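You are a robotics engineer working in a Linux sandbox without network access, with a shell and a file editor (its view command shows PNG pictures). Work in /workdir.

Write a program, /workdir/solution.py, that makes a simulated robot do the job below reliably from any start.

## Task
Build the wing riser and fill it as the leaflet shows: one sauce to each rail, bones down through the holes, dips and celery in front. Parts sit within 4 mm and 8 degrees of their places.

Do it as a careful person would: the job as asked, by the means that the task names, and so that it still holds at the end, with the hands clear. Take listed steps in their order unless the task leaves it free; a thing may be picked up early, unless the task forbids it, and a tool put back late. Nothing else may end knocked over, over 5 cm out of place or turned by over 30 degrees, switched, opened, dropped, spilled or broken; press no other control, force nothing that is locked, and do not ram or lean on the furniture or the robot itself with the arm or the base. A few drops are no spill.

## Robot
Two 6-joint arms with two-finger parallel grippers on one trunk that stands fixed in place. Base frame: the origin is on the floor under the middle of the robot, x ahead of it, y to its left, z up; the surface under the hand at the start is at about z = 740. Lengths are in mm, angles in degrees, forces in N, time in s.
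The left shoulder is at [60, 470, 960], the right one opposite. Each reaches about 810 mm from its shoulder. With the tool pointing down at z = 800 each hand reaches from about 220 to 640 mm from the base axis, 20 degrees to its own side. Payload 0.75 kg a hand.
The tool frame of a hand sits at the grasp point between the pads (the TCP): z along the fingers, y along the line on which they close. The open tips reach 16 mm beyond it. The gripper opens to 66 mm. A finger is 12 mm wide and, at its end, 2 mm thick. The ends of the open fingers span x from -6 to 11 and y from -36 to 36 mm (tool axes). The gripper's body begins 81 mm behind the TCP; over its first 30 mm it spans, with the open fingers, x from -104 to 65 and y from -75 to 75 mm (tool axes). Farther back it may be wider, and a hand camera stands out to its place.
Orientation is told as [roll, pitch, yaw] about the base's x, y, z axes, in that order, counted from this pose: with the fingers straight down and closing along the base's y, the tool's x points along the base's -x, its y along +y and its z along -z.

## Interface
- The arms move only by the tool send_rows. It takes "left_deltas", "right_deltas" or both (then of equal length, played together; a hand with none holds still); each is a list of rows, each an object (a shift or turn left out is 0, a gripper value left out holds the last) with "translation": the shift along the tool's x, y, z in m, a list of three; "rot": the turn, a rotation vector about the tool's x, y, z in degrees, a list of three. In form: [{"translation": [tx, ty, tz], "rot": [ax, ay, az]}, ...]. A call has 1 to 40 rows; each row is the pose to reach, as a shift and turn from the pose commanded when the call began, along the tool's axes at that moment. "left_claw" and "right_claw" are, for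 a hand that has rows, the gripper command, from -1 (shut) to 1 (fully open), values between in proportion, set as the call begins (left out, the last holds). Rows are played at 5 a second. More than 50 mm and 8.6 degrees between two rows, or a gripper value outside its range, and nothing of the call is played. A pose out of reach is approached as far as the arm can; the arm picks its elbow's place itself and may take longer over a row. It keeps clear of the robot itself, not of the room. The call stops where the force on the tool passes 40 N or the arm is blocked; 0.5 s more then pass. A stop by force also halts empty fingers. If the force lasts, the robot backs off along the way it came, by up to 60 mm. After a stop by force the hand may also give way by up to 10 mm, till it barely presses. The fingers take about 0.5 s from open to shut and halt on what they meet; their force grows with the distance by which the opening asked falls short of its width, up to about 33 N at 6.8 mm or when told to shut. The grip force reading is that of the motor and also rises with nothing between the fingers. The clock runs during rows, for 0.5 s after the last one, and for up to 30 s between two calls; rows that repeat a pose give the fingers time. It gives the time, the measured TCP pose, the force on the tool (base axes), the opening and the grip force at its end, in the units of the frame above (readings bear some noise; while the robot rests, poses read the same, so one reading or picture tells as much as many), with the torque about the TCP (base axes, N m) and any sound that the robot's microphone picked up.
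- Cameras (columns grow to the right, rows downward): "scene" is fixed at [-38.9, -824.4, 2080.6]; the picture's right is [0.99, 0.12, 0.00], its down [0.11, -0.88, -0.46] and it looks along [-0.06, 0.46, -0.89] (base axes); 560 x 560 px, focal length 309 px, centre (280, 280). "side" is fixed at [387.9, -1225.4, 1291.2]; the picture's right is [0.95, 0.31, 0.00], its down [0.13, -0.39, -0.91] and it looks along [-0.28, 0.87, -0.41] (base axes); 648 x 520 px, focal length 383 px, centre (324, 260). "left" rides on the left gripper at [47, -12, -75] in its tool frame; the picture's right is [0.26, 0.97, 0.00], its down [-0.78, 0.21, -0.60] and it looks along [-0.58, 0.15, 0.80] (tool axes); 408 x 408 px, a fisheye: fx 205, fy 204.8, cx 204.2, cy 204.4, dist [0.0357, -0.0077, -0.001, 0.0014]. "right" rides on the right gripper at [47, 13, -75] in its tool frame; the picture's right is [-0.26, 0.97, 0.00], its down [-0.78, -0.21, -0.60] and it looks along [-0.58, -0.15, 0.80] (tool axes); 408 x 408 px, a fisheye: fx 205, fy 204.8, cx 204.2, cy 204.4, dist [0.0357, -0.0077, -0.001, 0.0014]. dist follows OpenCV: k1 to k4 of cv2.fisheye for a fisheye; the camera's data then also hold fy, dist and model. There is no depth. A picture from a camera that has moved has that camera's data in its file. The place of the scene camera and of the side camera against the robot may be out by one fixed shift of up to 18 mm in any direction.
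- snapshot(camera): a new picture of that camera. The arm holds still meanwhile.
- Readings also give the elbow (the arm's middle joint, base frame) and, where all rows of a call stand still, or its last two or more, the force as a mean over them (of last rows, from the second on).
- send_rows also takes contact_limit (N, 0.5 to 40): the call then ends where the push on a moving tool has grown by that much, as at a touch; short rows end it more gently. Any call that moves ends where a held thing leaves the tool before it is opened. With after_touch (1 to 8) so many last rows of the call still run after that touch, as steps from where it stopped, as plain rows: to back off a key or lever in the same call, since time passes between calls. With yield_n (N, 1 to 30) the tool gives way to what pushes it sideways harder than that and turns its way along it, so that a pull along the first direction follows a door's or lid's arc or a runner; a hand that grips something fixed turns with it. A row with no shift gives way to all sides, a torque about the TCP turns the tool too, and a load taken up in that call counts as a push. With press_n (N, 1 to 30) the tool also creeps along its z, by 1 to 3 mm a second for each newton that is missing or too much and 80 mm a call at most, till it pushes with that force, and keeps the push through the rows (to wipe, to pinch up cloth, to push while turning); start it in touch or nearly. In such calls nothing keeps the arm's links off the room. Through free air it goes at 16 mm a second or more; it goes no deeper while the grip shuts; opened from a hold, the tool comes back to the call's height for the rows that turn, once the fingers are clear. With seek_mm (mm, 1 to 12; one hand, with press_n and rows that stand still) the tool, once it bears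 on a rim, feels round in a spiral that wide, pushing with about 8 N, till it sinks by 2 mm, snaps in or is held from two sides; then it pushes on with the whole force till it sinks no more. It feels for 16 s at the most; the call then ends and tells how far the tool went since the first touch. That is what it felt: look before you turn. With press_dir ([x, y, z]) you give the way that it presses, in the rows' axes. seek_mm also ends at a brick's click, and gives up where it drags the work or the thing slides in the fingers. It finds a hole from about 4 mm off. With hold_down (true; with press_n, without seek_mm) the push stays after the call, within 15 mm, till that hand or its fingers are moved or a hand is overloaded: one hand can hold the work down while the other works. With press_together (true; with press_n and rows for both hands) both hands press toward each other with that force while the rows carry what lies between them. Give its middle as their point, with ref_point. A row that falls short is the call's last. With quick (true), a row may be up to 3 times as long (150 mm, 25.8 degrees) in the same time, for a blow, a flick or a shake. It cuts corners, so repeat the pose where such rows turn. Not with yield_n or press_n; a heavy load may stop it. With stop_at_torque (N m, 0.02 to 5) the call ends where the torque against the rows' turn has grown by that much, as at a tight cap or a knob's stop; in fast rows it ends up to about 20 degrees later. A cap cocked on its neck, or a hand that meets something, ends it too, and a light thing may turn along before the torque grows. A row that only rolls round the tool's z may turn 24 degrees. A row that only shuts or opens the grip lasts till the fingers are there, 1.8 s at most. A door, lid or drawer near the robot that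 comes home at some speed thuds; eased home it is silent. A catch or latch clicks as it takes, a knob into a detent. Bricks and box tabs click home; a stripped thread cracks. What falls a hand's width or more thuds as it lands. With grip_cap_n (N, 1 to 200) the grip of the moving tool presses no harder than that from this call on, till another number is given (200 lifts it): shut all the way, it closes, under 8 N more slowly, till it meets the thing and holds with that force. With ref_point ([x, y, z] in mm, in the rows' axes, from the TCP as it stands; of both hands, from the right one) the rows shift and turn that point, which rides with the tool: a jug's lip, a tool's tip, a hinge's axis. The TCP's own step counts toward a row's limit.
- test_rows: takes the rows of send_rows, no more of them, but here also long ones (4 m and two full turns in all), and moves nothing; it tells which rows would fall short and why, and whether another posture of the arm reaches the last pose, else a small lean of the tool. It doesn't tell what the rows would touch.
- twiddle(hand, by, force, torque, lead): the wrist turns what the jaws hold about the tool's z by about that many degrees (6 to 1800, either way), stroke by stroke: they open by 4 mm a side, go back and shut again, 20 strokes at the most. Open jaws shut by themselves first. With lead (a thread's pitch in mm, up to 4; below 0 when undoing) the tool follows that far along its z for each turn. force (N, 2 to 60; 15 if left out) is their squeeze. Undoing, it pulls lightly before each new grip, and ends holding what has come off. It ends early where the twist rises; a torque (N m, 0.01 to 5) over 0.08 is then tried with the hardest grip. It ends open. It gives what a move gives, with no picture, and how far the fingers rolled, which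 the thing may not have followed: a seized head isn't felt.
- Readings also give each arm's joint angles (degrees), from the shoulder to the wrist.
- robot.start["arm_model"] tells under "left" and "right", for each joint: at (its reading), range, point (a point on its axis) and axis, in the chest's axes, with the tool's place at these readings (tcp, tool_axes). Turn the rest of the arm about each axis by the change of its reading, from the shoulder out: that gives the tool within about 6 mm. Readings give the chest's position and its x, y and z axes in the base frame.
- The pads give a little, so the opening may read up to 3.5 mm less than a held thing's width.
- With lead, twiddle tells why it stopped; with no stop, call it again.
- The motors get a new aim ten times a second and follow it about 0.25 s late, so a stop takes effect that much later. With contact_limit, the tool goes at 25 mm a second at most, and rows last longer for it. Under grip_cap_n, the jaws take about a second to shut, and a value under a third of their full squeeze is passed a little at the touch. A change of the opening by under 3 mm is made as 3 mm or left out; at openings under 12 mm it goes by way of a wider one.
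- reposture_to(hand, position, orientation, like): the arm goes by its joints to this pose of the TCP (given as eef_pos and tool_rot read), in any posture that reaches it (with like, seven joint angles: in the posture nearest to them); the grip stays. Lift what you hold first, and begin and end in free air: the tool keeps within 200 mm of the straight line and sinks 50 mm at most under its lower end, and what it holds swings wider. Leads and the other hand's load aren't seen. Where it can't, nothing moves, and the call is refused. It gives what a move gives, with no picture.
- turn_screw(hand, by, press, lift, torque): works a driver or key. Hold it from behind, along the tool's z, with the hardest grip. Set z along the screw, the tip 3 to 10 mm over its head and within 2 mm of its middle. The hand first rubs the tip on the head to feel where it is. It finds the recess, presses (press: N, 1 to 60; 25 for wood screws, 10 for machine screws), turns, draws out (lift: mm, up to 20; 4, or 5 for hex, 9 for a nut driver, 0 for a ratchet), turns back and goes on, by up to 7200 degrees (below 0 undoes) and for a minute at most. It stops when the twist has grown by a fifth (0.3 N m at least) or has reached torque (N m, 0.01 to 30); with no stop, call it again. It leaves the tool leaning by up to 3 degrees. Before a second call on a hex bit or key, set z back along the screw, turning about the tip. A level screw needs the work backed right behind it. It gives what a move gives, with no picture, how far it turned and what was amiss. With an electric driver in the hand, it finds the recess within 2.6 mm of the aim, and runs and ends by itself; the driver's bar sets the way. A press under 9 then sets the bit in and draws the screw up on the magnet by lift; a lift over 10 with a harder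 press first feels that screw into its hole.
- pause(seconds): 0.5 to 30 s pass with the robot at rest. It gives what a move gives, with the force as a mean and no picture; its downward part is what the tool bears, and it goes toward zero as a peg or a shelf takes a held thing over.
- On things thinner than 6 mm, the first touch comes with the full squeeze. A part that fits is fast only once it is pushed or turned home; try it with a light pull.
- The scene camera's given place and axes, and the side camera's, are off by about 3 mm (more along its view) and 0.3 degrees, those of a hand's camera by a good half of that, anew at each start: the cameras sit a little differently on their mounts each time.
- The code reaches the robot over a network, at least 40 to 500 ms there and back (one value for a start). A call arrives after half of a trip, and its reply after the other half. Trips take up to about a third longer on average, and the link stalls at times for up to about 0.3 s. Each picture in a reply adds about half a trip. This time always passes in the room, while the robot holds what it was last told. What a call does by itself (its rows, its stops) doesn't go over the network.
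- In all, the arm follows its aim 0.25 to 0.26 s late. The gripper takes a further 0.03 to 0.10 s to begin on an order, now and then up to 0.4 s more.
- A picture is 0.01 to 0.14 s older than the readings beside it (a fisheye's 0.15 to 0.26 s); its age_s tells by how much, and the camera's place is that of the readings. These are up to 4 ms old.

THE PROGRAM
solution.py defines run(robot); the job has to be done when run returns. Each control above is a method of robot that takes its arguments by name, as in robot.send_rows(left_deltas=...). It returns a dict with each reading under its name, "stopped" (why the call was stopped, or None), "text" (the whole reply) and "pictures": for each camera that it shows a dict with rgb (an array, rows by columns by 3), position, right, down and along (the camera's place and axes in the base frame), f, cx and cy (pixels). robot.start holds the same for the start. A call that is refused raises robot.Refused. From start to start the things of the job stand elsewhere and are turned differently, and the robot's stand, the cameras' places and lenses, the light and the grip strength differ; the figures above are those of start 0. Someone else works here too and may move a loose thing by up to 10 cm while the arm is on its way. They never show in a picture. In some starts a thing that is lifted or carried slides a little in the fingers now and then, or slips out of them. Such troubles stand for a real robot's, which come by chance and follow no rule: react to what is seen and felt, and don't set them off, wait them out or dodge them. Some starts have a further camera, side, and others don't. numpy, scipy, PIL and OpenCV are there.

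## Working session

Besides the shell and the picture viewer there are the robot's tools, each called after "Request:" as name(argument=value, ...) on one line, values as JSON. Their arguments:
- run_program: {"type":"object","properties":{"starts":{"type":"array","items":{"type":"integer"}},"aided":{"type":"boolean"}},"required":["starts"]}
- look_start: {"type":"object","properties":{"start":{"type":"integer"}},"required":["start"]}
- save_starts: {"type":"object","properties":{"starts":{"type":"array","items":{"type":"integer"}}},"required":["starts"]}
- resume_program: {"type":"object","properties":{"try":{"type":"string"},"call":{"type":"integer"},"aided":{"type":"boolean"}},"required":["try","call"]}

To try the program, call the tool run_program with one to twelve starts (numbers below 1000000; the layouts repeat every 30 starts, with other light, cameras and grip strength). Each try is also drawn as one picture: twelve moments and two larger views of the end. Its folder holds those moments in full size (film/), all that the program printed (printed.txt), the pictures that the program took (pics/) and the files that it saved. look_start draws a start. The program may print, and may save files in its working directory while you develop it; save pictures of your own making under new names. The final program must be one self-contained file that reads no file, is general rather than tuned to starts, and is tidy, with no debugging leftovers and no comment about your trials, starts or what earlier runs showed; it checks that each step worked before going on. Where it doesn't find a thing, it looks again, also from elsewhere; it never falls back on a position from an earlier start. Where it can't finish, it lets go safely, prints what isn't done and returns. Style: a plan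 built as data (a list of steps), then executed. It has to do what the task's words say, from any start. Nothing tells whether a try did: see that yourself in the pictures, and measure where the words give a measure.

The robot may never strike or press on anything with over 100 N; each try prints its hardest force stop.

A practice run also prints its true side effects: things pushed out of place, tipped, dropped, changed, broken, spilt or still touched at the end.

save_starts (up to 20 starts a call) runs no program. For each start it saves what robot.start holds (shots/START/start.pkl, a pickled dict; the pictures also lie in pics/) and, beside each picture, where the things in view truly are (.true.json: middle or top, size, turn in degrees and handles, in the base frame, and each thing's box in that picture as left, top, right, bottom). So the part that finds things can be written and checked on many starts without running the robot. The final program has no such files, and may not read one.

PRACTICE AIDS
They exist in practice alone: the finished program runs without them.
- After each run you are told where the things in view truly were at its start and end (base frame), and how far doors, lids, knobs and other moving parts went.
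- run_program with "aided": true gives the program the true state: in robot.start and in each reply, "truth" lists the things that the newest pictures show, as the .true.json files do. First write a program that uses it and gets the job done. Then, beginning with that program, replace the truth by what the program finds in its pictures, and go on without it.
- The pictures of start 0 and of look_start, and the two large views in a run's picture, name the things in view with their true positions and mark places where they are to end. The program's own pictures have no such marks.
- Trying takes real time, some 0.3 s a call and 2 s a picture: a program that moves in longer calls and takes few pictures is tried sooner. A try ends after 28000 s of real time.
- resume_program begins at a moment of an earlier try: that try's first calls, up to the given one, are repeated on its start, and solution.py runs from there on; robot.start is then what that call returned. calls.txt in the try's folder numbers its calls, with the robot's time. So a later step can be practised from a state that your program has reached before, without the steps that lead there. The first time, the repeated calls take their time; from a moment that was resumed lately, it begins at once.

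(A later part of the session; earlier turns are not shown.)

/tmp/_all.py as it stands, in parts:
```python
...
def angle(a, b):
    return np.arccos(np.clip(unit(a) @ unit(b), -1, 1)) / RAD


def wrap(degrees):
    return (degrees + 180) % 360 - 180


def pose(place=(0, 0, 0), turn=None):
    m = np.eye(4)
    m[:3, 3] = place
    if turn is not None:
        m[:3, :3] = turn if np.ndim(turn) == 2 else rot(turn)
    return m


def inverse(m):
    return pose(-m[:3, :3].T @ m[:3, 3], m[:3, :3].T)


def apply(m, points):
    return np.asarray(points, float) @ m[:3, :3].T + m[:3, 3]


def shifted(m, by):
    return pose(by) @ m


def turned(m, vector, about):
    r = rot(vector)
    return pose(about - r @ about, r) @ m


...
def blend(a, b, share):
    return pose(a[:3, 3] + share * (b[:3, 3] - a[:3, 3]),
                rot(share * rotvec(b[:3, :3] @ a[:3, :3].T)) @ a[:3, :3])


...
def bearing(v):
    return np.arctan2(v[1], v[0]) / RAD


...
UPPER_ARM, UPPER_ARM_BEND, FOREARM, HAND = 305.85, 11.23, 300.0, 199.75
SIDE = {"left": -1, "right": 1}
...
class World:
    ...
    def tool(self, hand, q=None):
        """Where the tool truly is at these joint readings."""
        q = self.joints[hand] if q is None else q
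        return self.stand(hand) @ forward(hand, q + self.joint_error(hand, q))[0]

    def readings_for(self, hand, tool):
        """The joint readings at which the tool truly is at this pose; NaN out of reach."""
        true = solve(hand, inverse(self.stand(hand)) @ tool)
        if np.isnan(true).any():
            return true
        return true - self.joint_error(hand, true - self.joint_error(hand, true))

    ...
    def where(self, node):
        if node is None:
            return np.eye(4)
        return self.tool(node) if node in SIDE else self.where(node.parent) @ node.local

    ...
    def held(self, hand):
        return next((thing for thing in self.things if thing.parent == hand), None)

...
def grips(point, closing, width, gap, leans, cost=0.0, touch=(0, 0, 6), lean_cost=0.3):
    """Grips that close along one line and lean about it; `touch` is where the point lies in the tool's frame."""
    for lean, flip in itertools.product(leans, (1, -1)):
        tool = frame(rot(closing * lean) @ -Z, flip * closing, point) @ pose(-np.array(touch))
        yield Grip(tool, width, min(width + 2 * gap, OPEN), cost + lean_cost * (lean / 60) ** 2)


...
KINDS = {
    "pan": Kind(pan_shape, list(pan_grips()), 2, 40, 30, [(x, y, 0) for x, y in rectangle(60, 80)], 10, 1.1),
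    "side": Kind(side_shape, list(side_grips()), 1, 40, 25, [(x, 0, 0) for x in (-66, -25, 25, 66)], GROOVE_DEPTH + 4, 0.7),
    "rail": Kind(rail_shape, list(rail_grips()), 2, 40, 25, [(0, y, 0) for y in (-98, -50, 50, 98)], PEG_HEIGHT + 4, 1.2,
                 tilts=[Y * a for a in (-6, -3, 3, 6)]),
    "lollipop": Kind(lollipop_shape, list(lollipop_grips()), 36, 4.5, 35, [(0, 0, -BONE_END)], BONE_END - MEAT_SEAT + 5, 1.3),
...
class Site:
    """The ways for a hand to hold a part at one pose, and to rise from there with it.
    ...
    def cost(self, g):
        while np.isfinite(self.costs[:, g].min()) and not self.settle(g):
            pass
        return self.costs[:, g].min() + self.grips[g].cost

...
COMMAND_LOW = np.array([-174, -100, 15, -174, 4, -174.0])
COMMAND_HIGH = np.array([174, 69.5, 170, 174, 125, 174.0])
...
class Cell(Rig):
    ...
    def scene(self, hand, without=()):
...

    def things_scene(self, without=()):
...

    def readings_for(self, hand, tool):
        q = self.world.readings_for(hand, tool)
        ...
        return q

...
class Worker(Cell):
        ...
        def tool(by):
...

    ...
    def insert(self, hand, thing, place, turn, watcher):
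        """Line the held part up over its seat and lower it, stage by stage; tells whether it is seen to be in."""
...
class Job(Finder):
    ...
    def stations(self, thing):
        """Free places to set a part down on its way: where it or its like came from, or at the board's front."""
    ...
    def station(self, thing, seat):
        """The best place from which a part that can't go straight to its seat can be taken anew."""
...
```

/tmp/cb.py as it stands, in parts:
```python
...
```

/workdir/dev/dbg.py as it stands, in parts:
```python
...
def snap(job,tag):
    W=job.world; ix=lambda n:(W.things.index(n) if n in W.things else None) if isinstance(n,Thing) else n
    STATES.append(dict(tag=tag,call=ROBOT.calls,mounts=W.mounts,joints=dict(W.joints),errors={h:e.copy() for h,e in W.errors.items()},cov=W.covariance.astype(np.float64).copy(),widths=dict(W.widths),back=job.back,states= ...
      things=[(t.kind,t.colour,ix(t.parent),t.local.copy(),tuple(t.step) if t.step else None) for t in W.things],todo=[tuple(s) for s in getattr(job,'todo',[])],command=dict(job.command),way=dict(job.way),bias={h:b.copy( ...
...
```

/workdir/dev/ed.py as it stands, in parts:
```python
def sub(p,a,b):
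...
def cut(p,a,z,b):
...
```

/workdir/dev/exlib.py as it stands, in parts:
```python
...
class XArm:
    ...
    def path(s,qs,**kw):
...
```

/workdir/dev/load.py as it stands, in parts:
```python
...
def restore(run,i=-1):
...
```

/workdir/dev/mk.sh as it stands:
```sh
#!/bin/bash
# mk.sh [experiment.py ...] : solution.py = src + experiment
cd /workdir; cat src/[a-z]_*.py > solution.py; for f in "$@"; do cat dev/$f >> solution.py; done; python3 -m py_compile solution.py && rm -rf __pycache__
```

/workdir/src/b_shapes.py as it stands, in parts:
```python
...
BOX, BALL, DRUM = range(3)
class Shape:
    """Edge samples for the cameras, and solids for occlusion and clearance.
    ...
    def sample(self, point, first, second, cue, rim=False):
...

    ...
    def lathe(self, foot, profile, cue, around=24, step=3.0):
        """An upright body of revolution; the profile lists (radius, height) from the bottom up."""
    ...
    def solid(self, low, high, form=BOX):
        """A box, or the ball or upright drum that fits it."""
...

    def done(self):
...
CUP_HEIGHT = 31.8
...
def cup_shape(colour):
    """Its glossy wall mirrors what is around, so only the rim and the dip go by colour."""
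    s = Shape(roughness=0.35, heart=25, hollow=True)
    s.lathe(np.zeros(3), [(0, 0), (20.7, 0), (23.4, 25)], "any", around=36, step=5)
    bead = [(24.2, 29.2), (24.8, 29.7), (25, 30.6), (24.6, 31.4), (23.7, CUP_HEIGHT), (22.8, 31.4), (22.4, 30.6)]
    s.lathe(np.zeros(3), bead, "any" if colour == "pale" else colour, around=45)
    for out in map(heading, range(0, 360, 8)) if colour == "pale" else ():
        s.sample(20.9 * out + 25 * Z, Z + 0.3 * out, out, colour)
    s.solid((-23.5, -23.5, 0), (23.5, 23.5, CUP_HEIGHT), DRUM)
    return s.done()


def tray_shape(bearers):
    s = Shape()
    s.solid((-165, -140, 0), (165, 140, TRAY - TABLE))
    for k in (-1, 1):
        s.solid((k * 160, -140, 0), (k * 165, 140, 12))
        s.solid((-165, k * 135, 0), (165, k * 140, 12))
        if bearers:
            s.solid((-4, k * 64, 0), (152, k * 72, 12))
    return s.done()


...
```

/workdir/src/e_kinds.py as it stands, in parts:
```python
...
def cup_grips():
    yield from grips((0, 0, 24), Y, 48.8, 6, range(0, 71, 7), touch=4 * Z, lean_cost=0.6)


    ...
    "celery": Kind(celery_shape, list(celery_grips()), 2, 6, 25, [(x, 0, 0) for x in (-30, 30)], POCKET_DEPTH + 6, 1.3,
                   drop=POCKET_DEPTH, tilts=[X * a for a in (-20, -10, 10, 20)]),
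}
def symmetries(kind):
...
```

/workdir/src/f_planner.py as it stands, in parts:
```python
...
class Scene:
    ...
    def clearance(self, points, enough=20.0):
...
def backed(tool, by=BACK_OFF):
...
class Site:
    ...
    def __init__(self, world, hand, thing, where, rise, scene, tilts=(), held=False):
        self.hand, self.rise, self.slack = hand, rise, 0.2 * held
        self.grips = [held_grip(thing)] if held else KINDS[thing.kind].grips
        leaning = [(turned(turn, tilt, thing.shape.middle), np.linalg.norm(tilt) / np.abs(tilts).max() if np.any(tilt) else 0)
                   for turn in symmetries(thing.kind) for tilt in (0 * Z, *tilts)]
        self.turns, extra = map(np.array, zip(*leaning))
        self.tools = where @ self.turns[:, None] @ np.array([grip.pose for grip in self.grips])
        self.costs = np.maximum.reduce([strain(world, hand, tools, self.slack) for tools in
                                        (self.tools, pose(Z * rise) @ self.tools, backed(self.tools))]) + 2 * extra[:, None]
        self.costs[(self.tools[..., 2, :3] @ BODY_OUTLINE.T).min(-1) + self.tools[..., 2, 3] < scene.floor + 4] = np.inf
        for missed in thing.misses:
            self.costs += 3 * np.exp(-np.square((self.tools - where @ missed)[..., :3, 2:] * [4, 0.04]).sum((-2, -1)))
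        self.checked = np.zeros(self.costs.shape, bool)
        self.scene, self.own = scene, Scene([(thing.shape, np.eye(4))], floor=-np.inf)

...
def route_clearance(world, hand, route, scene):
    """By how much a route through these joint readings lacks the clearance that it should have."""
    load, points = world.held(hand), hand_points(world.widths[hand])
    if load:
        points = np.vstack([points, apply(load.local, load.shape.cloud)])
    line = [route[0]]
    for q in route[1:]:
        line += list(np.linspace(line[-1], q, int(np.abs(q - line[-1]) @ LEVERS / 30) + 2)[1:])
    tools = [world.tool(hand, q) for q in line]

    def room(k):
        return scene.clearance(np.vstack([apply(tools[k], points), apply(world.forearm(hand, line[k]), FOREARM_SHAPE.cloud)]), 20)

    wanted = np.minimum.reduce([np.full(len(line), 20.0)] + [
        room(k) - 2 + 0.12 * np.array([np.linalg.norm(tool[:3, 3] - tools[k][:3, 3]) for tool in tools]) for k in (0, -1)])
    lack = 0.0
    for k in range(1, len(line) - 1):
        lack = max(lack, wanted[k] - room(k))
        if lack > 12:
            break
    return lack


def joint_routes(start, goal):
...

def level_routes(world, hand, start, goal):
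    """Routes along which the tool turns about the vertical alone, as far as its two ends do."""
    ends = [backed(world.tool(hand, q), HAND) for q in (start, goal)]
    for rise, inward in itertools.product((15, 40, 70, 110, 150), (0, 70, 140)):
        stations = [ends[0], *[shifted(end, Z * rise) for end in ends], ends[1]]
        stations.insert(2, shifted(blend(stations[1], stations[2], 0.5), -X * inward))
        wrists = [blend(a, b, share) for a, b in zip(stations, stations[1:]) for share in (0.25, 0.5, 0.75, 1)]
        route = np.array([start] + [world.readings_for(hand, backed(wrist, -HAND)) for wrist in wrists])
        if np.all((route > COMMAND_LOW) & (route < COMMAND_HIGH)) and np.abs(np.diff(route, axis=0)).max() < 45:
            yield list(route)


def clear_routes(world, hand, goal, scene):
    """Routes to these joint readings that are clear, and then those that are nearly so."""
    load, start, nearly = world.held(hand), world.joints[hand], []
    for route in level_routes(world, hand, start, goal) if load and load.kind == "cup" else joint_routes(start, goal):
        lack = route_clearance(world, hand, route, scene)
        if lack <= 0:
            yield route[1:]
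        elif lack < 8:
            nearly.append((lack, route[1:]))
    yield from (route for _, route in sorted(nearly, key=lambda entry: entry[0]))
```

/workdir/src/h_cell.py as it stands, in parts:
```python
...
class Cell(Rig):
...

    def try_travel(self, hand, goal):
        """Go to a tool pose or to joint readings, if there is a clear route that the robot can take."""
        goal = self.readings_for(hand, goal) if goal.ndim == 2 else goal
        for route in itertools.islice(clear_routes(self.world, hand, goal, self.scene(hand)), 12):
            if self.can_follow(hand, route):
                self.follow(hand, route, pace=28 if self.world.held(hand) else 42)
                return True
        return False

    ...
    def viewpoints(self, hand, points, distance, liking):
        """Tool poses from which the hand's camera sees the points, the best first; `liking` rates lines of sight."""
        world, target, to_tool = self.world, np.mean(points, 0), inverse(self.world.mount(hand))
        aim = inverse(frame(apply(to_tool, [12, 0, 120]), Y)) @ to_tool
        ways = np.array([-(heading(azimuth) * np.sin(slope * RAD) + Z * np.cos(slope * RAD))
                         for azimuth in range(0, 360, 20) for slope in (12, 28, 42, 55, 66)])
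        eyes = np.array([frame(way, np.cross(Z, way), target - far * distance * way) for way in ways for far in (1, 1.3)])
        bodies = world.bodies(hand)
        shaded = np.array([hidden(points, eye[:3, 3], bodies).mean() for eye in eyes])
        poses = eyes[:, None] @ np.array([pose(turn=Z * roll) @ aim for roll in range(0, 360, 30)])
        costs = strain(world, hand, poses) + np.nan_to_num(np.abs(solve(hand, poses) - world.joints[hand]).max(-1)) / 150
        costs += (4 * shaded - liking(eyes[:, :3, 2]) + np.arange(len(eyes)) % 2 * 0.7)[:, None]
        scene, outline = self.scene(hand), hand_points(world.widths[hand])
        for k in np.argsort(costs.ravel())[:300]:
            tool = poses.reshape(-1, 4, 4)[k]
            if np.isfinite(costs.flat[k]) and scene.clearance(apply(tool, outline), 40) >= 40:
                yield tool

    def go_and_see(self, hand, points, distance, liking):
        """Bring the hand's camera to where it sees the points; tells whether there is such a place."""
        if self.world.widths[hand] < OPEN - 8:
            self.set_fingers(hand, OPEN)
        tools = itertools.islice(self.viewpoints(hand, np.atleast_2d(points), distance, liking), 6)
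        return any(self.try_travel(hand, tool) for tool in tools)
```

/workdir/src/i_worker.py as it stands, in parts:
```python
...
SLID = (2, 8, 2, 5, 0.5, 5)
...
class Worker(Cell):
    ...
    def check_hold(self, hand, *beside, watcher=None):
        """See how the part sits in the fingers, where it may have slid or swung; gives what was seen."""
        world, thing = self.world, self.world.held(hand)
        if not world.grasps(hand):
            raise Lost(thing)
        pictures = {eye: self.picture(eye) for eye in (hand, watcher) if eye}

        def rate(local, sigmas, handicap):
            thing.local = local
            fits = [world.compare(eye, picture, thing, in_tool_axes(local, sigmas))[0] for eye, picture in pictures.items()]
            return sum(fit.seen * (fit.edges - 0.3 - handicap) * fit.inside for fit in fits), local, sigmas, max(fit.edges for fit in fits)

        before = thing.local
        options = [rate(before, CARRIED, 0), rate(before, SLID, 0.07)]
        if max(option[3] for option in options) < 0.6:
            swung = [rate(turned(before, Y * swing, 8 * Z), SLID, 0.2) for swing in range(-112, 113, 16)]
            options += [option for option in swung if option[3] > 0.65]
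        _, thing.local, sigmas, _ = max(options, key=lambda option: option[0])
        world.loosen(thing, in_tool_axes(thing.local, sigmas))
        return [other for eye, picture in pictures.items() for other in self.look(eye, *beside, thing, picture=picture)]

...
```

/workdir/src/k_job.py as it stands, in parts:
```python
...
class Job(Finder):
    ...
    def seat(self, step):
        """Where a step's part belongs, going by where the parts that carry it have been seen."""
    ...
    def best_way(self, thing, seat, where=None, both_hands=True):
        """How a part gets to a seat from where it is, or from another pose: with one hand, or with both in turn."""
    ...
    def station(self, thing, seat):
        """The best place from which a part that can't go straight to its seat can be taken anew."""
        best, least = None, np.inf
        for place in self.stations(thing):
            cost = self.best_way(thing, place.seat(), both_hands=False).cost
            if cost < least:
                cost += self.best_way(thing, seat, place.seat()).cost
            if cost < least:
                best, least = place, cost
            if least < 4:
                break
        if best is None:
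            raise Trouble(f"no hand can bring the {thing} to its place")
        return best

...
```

View /tmp/v.png

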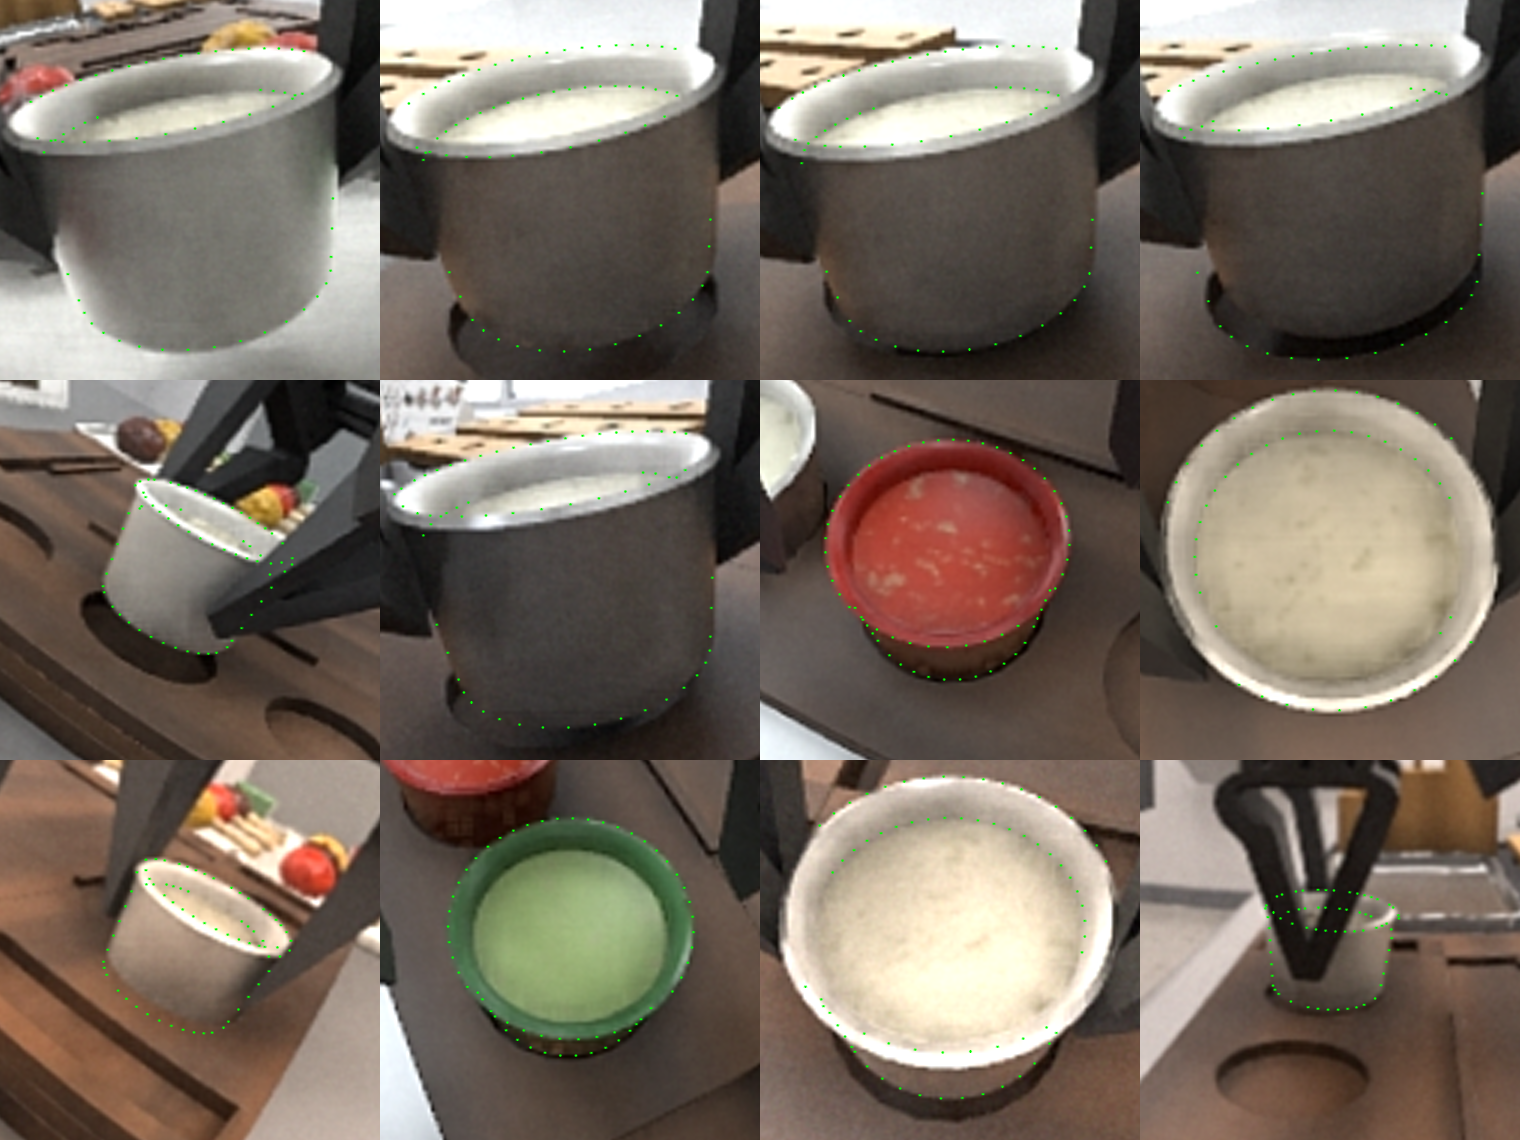

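```bash
cd /workdir/dev; python3 - <<'E'
from ed import *
cut('b_shapes.py','    """Its glossy wall mirrors','def tray_shape','''    """Its glossy wall mirrors what is around, so only the rim and the dip go by colour, and its foot isn't looked for."""
    s, cue = Shape(roughness=0.35, heart=25, hollow=True), "any" if colour == "pale" else colour
    s.lathe(np.zeros(3), [(20.7, 0), (23.4, 25)], "any", around=36, step=4)
    s.lathe(np.zeros(3), [(25, 29.8), (25, 30.6), (24.6, 31.4), (23.7, CUP_HEIGHT), (22.8, 31.4), (22.4, 30.6)], cue, around=45)
    for out in map(heading, range(0, 360, 8)):
        s.sample(24.7 * out + 29.6 * Z, out, -Z, cue, rim=True)
        if colour == "pale":
            s.sample(20.9 * out + 25 * Z, Z + 0.3 * out, out, colour)
    s.solid((-23.5, -23.5, 0), (23.5, 23.5, CUP_HEIGHT), DRUM)
    return s.done()


''')
cut('f_planner.py','def level_routes','def clear_routes','''def level_routes(world, hand, start, goal):
    """Routes along which the tool turns about the vertical, either way round, and otherwise as little as it can."""
    first, last = [backed(world.tool(hand, q), HAND) for q in (start, goal)]
    yaw = wrap(bearing(last[:3, 1]) - bearing(first[:3, 1]))
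    for turn, rise, inward in itertools.product((yaw, yaw - 360 * np.sign(yaw)), (15, 40, 70, 110, 150), (0, 70, 140)):
        end = turned(last, -Z * turn, last[:3, 3])
        middle = [shifted(blend(first, end, share), Z * rise - X * inward * np.sin(share * np.pi)) for share in np.linspace(0, 1, 13)]
        wrists = [turned(wrist, Z * turn * k / 12, wrist[:3, 3]) for k, wrist in enumerate(middle)]
        route = np.array([start] + [world.readings_for(hand, backed(wrist, -HAND)) for wrist in wrists] + [goal])
        if np.all((route[1:] > COMMAND_LOW) & (route[1:] < COMMAND_HIGH)) and np.abs(np.diff(route, axis=0)).max() < 45:
            yield list(route)


''')
cut('f_planner.py','    load, start, nearly = ','        lack = route','''    load, start, nearly = world.held(hand), world.joints[hand], []
    level = level_routes(world, hand, start, goal) if load and load.kind == "cup" else ()
    for route in itertools.chain(level, joint_routes(start, goal)):
''')
sub('f_planner.py','''    tools = [world.tool(hand, q) for q in line]

''','''    tools = [world.tool(hand, q) for q in line]
    if load and load.kind == "cup":
        tilts = [angle((tool @ load.local)[:3, 2], Z) for tool in tools]
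        if max(tilts) > max(tilts[0], tilts[-1]) + 10:
            return np.inf

''')
sub('e_kinds.py','touch=4 * Z, lean_cost=0.6','touch=4 * Z, lean_cost=1.5')
sub('k_job.py','if least < 4:','if least < (1 if thing.kind == "cup" else 4):')
E
python3 /tmp/cb.py 4:21:pale 4:30:pale 4:32:pale 4:34:pale 4:41:pale 11:28:pale 3:50:red 18:28:pale 18:29:pale 3:62:green 15:72:pale 15:73:pale; cat > /tmp/lr.py <<'E'
import sys; sys.path.insert(0,'/workdir/dev')
from load import *
for run,i in (('020_start0',3),('020_start18',6)):
    job=restore(run,i); W=job.world; h=[h for h in SIDE if W.held(h)][0]; t=W.held(h); step=job.todo[0]
    way=job.best_way(t,job.seat(step)); tool=shifted(job.seat(step)@way.turn,Z*24)@inverse(t.local); goal=W.readings_for(h,tool)
    print(run,h,W.joints[h],goal)
    print(np.array(next(clear_routes(W,h,goal,job.scene(h)))))
E
python3 /tmp/lr.py; grep -v TEXT ../runs/020_start4/log.txt | tail -22 | cut -c1-150
```

```text
4:21:pale ['49 0.98 0.86', '49 0.86 1.00', '47 0.89 1.00', '49 0.82 1.00'] [0.57 1.19 1.05]
4:30:pale ['52 0.73 0.90', '54 0.74 0.99', '51 0.92 0.72', '58 0.74 1.00'] [1.55 0.64 3.14]
4:32:pale ['52 0.88 0.94', '54 0.94 1.00', '55 0.91 0.98', '50 0.86 1.00'] [0.41 0.4  1.5 ]
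4:34:pale ['50 0.74 1.00', '48 0.75 1.00', '50 0.78 0.83', '52 0.63 1.00'] [1.05 1.73 3.68]
4:41:pale ['46 0.93 1.00', '39 0.95 1.00', '40 1.00 1.00', '46 0.93 1.00'] [0.08 0.36 1.48]
11:28:pale ['60 0.73 1.00', '53 0.81 1.00', '58 0.72 0.78', '55 0.75 0.62'] [2.13 2.79 3.71]
3:50:red ['43 1.00 1.00', '46 1.00 1.00', '44 1.00 1.00', '47 0.96 1.00'] [0.08 0.05 0.36]
18:28:pale ['39 0.97 1.00', '38 0.97 1.00', '39 1.00 1.00', '40 1.00 1.00'] [0.26 0.2  0.72]
18:29:pale ['58 0.95 1.00', '56 0.95 1.00', '57 0.95 1.00', '56 0.91 1.00'] [0.33 0.86 0.84]
3:62:green ['45 1.00 1.00', '44 0.95 1.00', '46 1.00 1.00', '43 1.00 1.00'] [0.11 0.03 0.26]
15:72:pale ['46 0.96 1.00', '52 0.92 1.00', '52 0.92 1.00', '52 0.88 1.00'] [0.73 0.45 2.56]
15:73:pale ['29 0.76 1.00', '26 0.62 0.98', '29 0.76 1.00', '32 0.72 1.00'] [0.49 1.83 1.63]
020_start0 right [11.97 42.85 81.65  1.6  84.17  4.02] [  60.88   57.01   50.63  -20.49   49.05 -135.11]
[[  11.97   38.62   80.89    1.59   89.19    4.16]
 [  16.19   37.02   83.64   -4.37   87.8    -6.47]
 [  20.55   35.9    85.46  -10.14   85.79  -16.76]
 [  24.99   35.27   86.38  -15.57   83.22  -26.81]
 [  29.46   35.11   86.41  -20.53   80.14  -36.73]
 [  33.91   35.44   85.55  -24.88   76.63  -46.68]
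 [  38.28   36.25   83.8   -28.46   72.75  -56.84]
 [  42.52   37.57   81.11  -31.05   68.6   -67.43]
 [  46.61   39.4    77.44  -32.41   64.32  -78.71]
 [  50.51   41.81   72.68  -32.2    60.16  -91.03]
 [  54.19   44.87   66.66  -30.08   56.51 -104.74]
 [  57.65   48.76   59.    -25.73   54.   -120.15]
 [  60.88   53.89   48.87  -19.17   53.66 -137.22]
 [  60.88   57.01   50.63  -20.49   49.05 -135.11]]
020_start18 left [ 49.61  61.01  37.97   4.02  86.01 103.42] [  52.03   48.68   62.72   -4.06   61.41 -131.97]
[[  49.61   60.13   36.83    4.01   88.04  103.48]
 [  49.79   58.64   39.8     3.72   86.97   83.59]
 [  49.98   57.29   42.49    3.23   86.19   63.75]
 [  50.18   56.05   44.97    2.43   85.55   43.98]
 [  50.37   54.89   47.27    1.24   84.87   24.3 ]
 [  50.57   53.8    49.44   -0.31   83.92    4.73]
 [  50.77   52.77   51.49   -2.1    82.5   -14.71]
 [  50.97   51.79   53.45   -3.93   80.47  -34.04]
 [  51.18   50.85   55.31   -5.55   77.79  -53.29]
 [  51.38   49.94   57.11   -6.64   74.49  -72.55]
 [  51.6    49.07   58.83   -6.91   70.77  -91.97]
 [  51.81   48.23   60.49   -6.08   66.89 -111.78]
 [  52.02   47.42   62.1    -3.95   63.27 -132.21]
 [  52.03   48.68   62.72   -4.06   61.41 -131.97]]
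  #8 c271 p120 t330 put r cost 0.0 tilt 0
    c281 p124 t348 over w off [ 0.8 -0.9 13.1] rot [1.3 1.6 0.4] w45.8 F[-1. -4.  1.]
    c284 p126 t351 over w off [ 1.4  1.9 13.2] rot [-0.1 -0.  -0. ] w45.8 F[0. 1. 0.]
    c287 p128 t354 over w off [-1.3  0.   7.3] rot [0.1 0.  0.1] w45.8 F[-1. -3. -0.]
    c290 p130 t358 over w off [ 0.8 -0.5 10. ] rot [ 0.   0.3 -0.1] w45.8 F[-1. -2.  1.]
    c293 p132 t360 DOWN w off [ 0.6 -0.3  1.8] rot [0.9 0.9 0. ] w46.0 F[-2. -7.  4.]
    c299 p134 t370 free off [0.  0.7 2.6] rot [ 1.  -1.5  0.3] w60.9 F[ 2.  5. -2.]
#9 c299 p134 t370 cpu35 STEP 18 celery None
  #10 c299 p134 t370 TROUBLE no hand can bring the celery to its place
#11 c299 p134 t370 cpu52 STEP 18 celery None
  #12 c299 p134 t370 TROUBLE no hand can bring the celery to its place
#13 c299 p134 t370 cpu68 STEP 18 celery None
  #14 c299 p134 t370 TROUBLE no hand can bring the celery to its place
#15 c299 p134 t370 cpu85 STEP 18 celery None
  #16 c299 p134 t370 TROUBLE no hand can bring the celery to its place
#17 c299 p134 t370 cpu102 STEP 18 celery None
  #18 c299 p134 t370 TROUBLE no hand can bring the celery to its place
#19 c299 p134 t370 cpu119 STEP 18 celery None
  #20 c299 p134 t370 TROUBLE no hand can bring the celery to its place
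#21 c299 p134 t370 cpu135 STEP 18 celery None
  #22 c299 p134 t370 TROUBLE no hand can bring the celery to its place
#23 c299 p134 t370 cpu152 STEP 18 celery None
```

View /tmp/v.png

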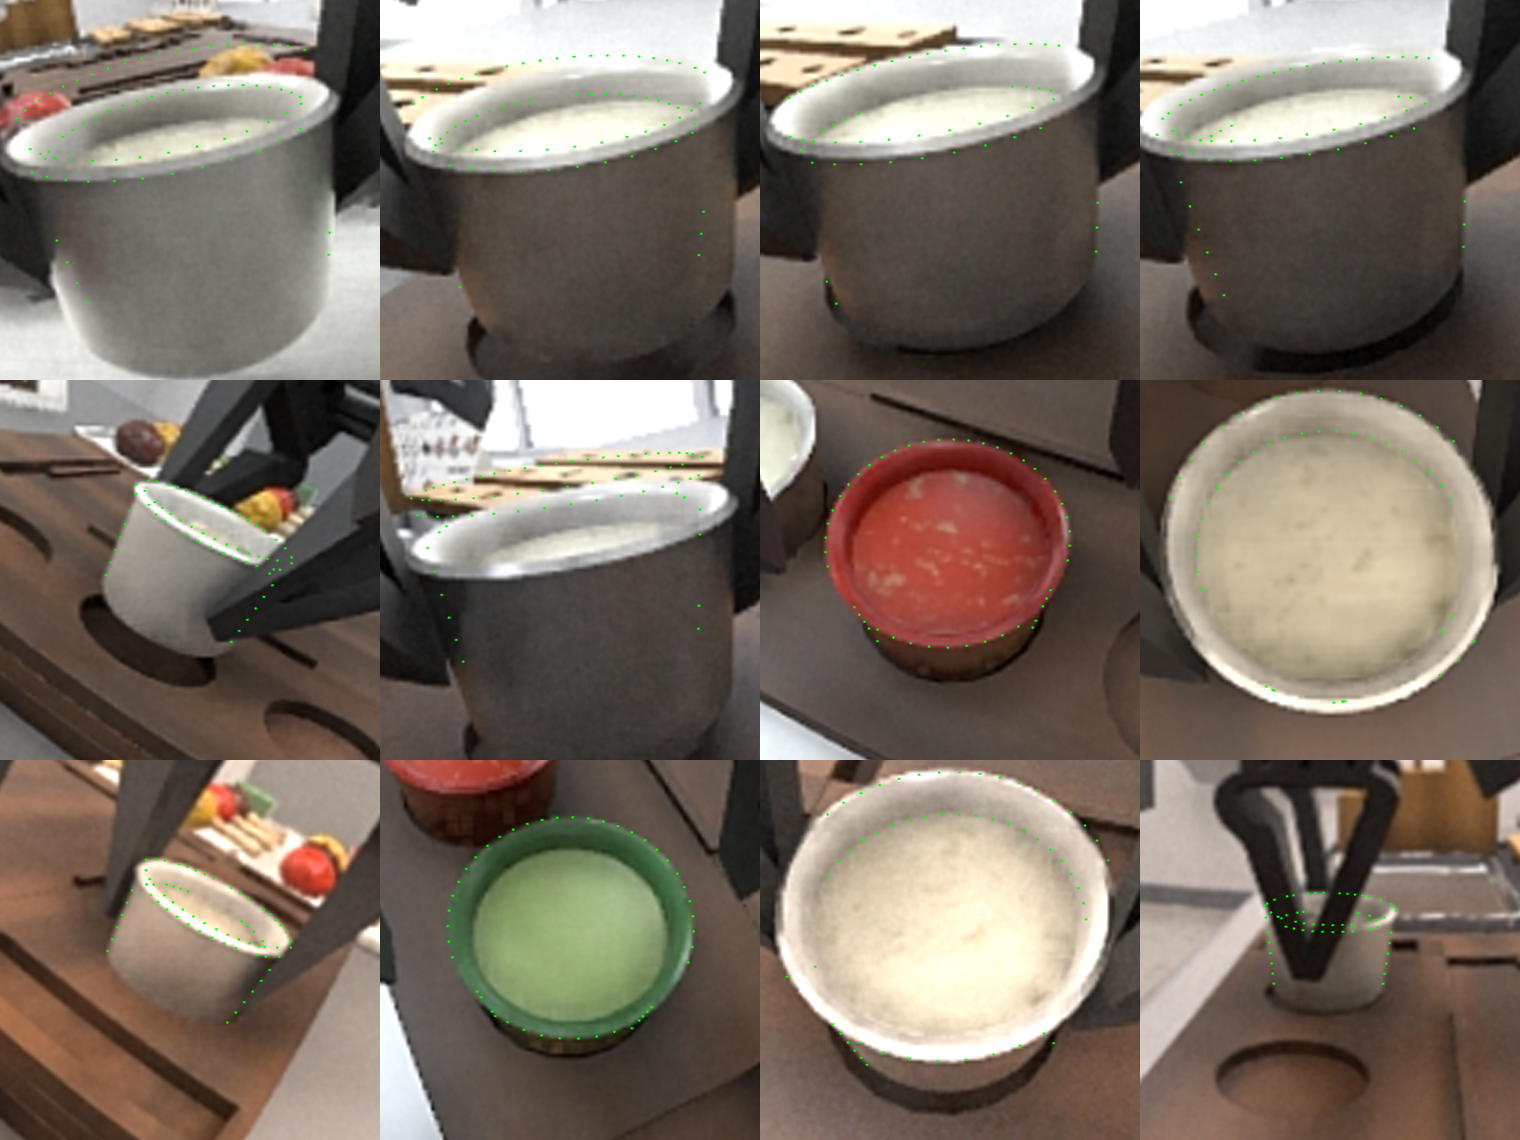

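```bash
cd /workdir/dev; python3 - <<'E'
from ed import *
sub('b_shapes.py',", and its foot isn't looked for.",".")
sub('b_shapes.py','[(20.7, 0), (23.4, 25)], "any", around=36, step=4','[(0, 0), (20.7, 0), (23.4, 25)], "any", around=36, step=4')
sub('i_worker.py','rate(before, SLID, 0.07)]','rate(before, SLID, 0.2 if thing.kind == "cup" else 0.07)]')
E
cat > /tmp/lr.py <<'E'
import sys,time; sys.path.insert(0,'/workdir/dev')
from load import *
job=restore('020_start4',9); W=job.world; step=job.todo[0]; seat=job.seat(step)
print(W.where(job.board)); print(seat[:3,3], job.seat(job.todo[1])[:3,3])
for t in W.things:
    if t.kind=='celery':
        print(W.where(t)[:3,3],bearing(W.where(t)[:3,0])); k=KINDS['celery']; sc=job.things_scene([t])
        for h in SIDE:
            for nm,s in (('src',Site(W,h,t,W.where(t),25,sc)),('dst',Site(W,h,t,shifted(seat,Z*k.drop),k.entry-k.drop,sc,k.tilts))):
                c=np.array([s.cost(g) for g in range(len(s.grips))]); ok=np.flatnonzero(np.isfinite(c))
                print(h,nm,len(ok),[(round(c[g],1),int(angle(s.grips[g].pose[:3,2],X)-90),int(apply(s.grips[g].pose,12*Z)[0])) for g in ok[np.argsort(c[ok])][::max(len(ok)//8,1)]])
        for pl in job.stations(t): print(pl.seat()[:3,3],job.best_way(t,pl.seat(),both_hands=False).cost,job.best_way(t,seat,pl.seat()).cost)
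E
python3 /tmp/lr.py | sed 's/np.float64//g'
```

```text
[[  0.01   1.     0.   512.91]
 [ -1.     0.01  -0.     0.84]
 [ -0.    -0.     1.   759.99]
 [  0.     0.     0.     1.  ]]
[626.81  80.44 755.02] [396.83  77.23 755.09]
[ 623.23 -407.63  743.72] 0.2555950820372525
left src 0 []
left dst 0 []
right src 82 [((1.0), 0, -18), ((1.3), 3, 9), ((1.4), 27, -9), ((1.6), -3, -25), ((1.7), 19, 9), ((1.8), 31, 25), ((1.9), 7, 18), ((2.1), -7, -25), ((3.2), -3, 0)]
right dst 0 []
[ 396.25 -388.14  744.86] 1.0050605990013826 inf
[ 396.25 -388.14  744.86] 1.0050605990013826 inf
[ 396.25 -388.14  744.86] 1.0050605990013826 inf
[ 396.25 -388.14  744.86] 1.0050605990013826 inf
[ 535.76 -387.66  745.81] 1.0050605990013826 inf
[ 535.76 -387.66  745.81] 1.0050605990013826 inf
[ 535.76 -387.66  745.81] 1.0050605990013826 inf
[ 535.76 -387.66  745.81] 1.0050605990013826 inf
[ 465.86 -387.79  744.02] 1.0050605990013826 inf
[ 465.86 -387.79  744.02] 1.0050605990013826 inf
[ 465.86 -387.79  744.02] 1.0050605990013826 inf
[ 465.86 -387.79  744.02] 1.0050605990013826 inf
[ 623.41 -366.61  743.11] -179.86714513290525
left src 0 []
left dst 0 []
right src 122 [((1.4), -27, 0), ((1.6), -23, 0), ((1.8), 23, 18), ((2.0), -27, 25), ((2.1), 15, 0), ((2.3), 19, 25), ((2.5), -7, 9), ((2.7), 11, 25), ((3.0), -3, -25)]
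right dst 0 []
[ 396.25 -388.14  744.86] 1.3917438375431064 inf
[ 396.25 -388.14  744.86] 1.3917438375431064 inf
[ 396.25 -388.14  744.86] 1.3917438375431064 inf
[ 396.25 -388.14  744.86] 1.3917438375431064 inf
[ 535.76 -387.66  745.81] 1.709066503264894 inf
[ 535.76 -387.66  745.81] 1.4103712416703151 inf
[ 535.76 -387.66  745.81] 1.3917438375431064 inf
[ 535.76 -387.66  745.81] 1.3917438375431064 inf
[ 465.86 -387.79  744.02] 1.3917438375431064 inf
[ 465.86 -387.79  744.02] 1.416028820631401 inf
[ 465.86 -387.79  744.02] 1.3917438375431064 inf
[ 465.86 -387.79  744.02] 1.3917438375431064 inf
```

```bash
cd /workdir/dev; cat > /tmp/lr.py <<'E'
import sys,time; sys.path.insert(0,'/workdir/dev')
from load import *
job=restore('020_start4',9); W=job.world; step=job.todo[0]; seat=job.seat(step)
t=[t for t in W.things if t.kind=='celery'][0]; k=KINDS['celery']
for sc,nm in ((job.things_scene([t]),'all'),(job.things_scene([x for x in W.things if x.kind in('celery','cup')]),'nocups')):
  for tilt in (10,20,25,30,35,40):
    for up in (0,4):
        s=Site(W,'left',t,shifted(seat,Z*(k.drop+up)),k.entry-k.drop,sc,[X*tilt,-X*tilt]); n0=np.isfinite(s.costs.min(0)).sum()
        c=np.array([s.cost(g) for g in range(len(s.grips))]); ok=np.flatnonzero(np.isfinite(c))
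        print(nm,tilt,up,n0,len(ok),[(round(c[g],1),int(angle(s.grips[g].pose[:3,2],X)-90),int(apply(s.grips[g].pose,12*Z)[0])) for g in ok[np.argsort(c[ok])][:4]])
E
python3 /tmp/lr.py | sed 's/np.float64//g'
```

```text
all 10 0 38 0 []
all 10 4 54 16 [((3.4), -35, -25), ((3.4), 35, 25), ((3.4), 35, 18), ((3.4), -35, -18)]
all 20 0 234 0 []
all 20 4 270 0 []
all 25 0 296 0 []
all 25 4 326 0 []
all 30 0 334 0 []
all 30 4 338 0 []
all 35 0 348 0 []
all 35 4 364 0 []
all 40 0 236 0 []
all 40 4 246 0 []
nocups 10 0 38 0 []
nocups 10 4 54 16 [((3.4), -35, -25), ((3.4), 35, 25), ((3.4), 35, 18), ((3.4), -35, -18)]
nocups 20 0 234 0 []
nocups 20 4 270 2 [((5.5), 39, -25), ((5.5), -39, 25)]
nocups 25 0 296 0 []
nocups 25 4 326 0 []
nocups 30 0 334 0 []
nocups 30 4 338 0 []
nocups 35 0 348 0 []
nocups 35 4 364 0 []
nocups 40 0 236 0 []
nocups 40 4 246 0 []
```

```bash
cd /workdir/dev; python3 - <<'E'
from ed import *
sub('f_planner.py','''        leaning = [(turned(turn, tilt, thing.shape.middle), np.linalg.norm(tilt) / np.abs(tilts).max() if np.any(tilt) else 0)
                   for turn in symmetries(thing.kind) for tilt in (0 * Z, *tilts)]
''','''        leaning = [(shifted(turned(turn, tilt, thing.shape.middle), Z * 2 * share * KINDS[thing.kind].drop), share)
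                   for turn in symmetries(thing.kind) for tilt in (0 * Z, *tilts) for share in [np.abs(tilt).max() / np.max([1, *np.ravel(tilts)])]]
''')
sub('e_kinds.py','(-20, -10, 10, 20)','(-18, -12, -6, 6, 12, 18)')
sub('h_cell.py','def try_travel(self, hand, goal):','def try_travel(self, hand, goal, tries=12):')
sub('h_cell.py','self.scene(hand)), 12):','self.scene(hand)), tries):')
sub('h_cell.py','''        for k in np.argsort(costs.ravel())[:300]:
            tool = poses.reshape(-1, 4, 4)[k]
            if np.isfinite(costs.flat[k]) and scene.clearance(apply(tool, outline), 40) >= 40:
                yield tool
''','''        for eye, roll in zip(*np.unravel_index(np.argsort(costs.ravel())[:400], costs.shape)):
            if np.isfinite(costs[eye, roll]) and scene.clearance(apply(poses[eye, roll], outline), 40) >= 40:
                costs[eye] = np.inf
                yield poses[eye, roll]
''')
sub('h_cell.py','''liking), 6)
        return any(self.try_travel(hand, tool) for tool in tools)''','''liking), 12)
        return any(self.try_travel(hand, tool, tries=2) for tool in tools)''')
E
cat > /tmp/lr.py <<'E'
import sys,time; sys.path.insert(0,'/workdir/dev')
from load import *
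job=restore('020_start4',9); W=job.world; step=job.todo[0]; seat=job.seat(step)
for t in W.things:
    if t.kind=='celery':
        t0=time.time(); w=job.best_way(t,seat); print(w.cost,w.hand,time.time()-t0)
        if np.isinf(w.cost):
            p=job.station(t,seat); print(p.seat(),job.best_way(t,seat,p.seat()).cost,time.time()-t0)
E
python3 /tmp/lr.py | sed 's/np.float64//g'; cat t12.py
```

```text
inf left 0.5367600917816162
[[   0.     -1.     -0.    535.76]
 [   1.      0.      0.   -387.66]
 [  -0.     -0.      1.    745.81]
 [   0.      0.      0.      1.  ]] 5.814534521432736 14.150320529937744
inf left 0.669083833694458
[[   0.     -1.     -0.    535.76]
 [   1.      0.      0.   -387.66]
 [  -0.     -0.      1.    745.81]
 [   0.      0.      0.      1.  ]] 5.814534521432736 18.513673305511475
# planner feasibility over layouts
from lay import *
import time
def tag(w): return (w.hand[0].upper() if not w.taking else w.hand[0]+OTHER[w.hand][0])+'%.0f'%(w.cost-2*bool(w.taking)) if w.cost<99 else 'XX'
def fake(s):
    W=layout(s); job=Job.__new__(Job); job.world=W; job.board=[t for t in W.things if t.kind=='board'][0]; job.missing=[]; job.floor=TABLE; job.find_trays()
    job.back=45+max(apply(W.where(t),t.shape.cloud)[:,0].max() for t in W.things); job.front=min(apply(W.where(t),t.shape.cloud)[:,0].min() for t in W.things); job.todo=build_plan(W.where(job.board)); return job
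def put(job,t,P):
    if t.origin is None: t.origin=job.world.where(t)
    t.parent=job.board; t.local=inverse(job.board.local)@P
if __name__=='__main__':
 lo=int(os.environ.get('FROM',0)); hi=int(os.environ.get('TO',20))
 for s in map(int,sys.argv[1:]):
    job=fake(s); W=job.world; t0=time.time(); line=[]
    for i in range(hi):
        step=job.todo[0]; seat=job.seat(step); C=job.candidates(step); t=C[0]; pre=''
        if i>=lo:
            w=min((job.best_way(t,seat) for t in C),key=lambda w:w.cost); t=w.thing
            if np.isinf(w.cost) and job.out_of_reach(t,seat):
                job.board.origin=job.board.local.copy(); job.board.local[0,3]-=31; pre='<b'; seat=job.seat(step); w=job.best_way(t,seat)
            if np.isinf(w.cost):
                    try: p=job.station(t,seat); pre+='[%s %s%s]'%(tag(job.best_way(t,p.seat())),'P' if p.carriers else 'T',p.seat()[:2,3].round()); put(job,t,p.seat()); w=job.best_way(t,seat)
                    except Trouble: pass
            line.append('%-3s'%(pre+tag(w)+'h'*(w.grip.width==47))+('~' if w.turn is not None and w.turn[2,2]<.9999 else '')+(' |' if i in(0,2,5,8,11,14,17) else ''))
        put(job,t,seat); t.step=step; job.todo.pop(0)
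    print('%2d'%s,' '.join(line),'%.0fs'%(time.time()-t0),flush=True)
```

```bash
cd /workdir/dev; (FROM=15 python3 t12.py $(seq 0 14) > /tmp/a.txt 2>&1 & FROM=15 python3 t12.py $(seq 15 29) > /tmp/b.txt 2>&1; wait); cat /tmp/a.txt /tmp/b.txt; ./mk.sh dbg.py
```

```text
 0 R0  R0  R0  | rl3 R1  3s
 1 R0  R0  R0  | R2 ~ R1  4s
 2 R1  R0  R0  | rl2 R1  3s
 3 R0  R0  R0  | R3 ~ R1  3s
 4 [R1 P[386.  79.]]L0 [R1 P[386.  79.]]L0 [R1 P[386.  79.]]L0 | rl5 R3 ~ 8s
 5 R0  R0  R0  | R5 ~ R2  2s
 6 R0  R0  R0  | R4 ~ R1  3s
 7 R0  R0  R0  | R4 ~ R1  2s
 8 R0  R0  R0  | R3 ~ R1  4s
 9 R0  R0  R0  | R4 ~ R1  2s
10 R0  R0  R0  | R4 ~ R1  3s
11 R1  R0  R0  | rl2 R1  3s
12 R2  R0  R0  | rl2 R1  2s
13 R0  R0  R0  | R3 ~ R1  2s
14 R0  R0  R0  | R2  R1  2s
15 [R1 P[444. 116.]]L0 R1  R0  | rl2 R1  3s
16 [R1 P[454. 116.]]L0 R1  R0  | rl2 R1  3s
17 R1  R0  R0  | rl2 R1  2s
18 R0  R0  R0  | R4 ~ R1  2s
19 R0  R0  R0  | rl2 R1  3s
20 R0  R0  R0  | R4 ~ R1  2s
21 R0  R0  R0  | rl2 R1  3s
22 R0  R0  R0  | R3 ~ R1  2s
23 R0  R0  R0  | R3 ~ R1  2s
24 R0  R0  R0  | R5 ~ R1  3s
25 R1  R0  R0  | rl2 R2  2s
26 R2  R1  R0  | rl2 R1  2s
27 R0  R0  R0  | R3 ~ R1  3s
28 R0  R0  R0  | R4 ~ R1  2s
29 R1  R0  R0  | rl2 R1  2s
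```

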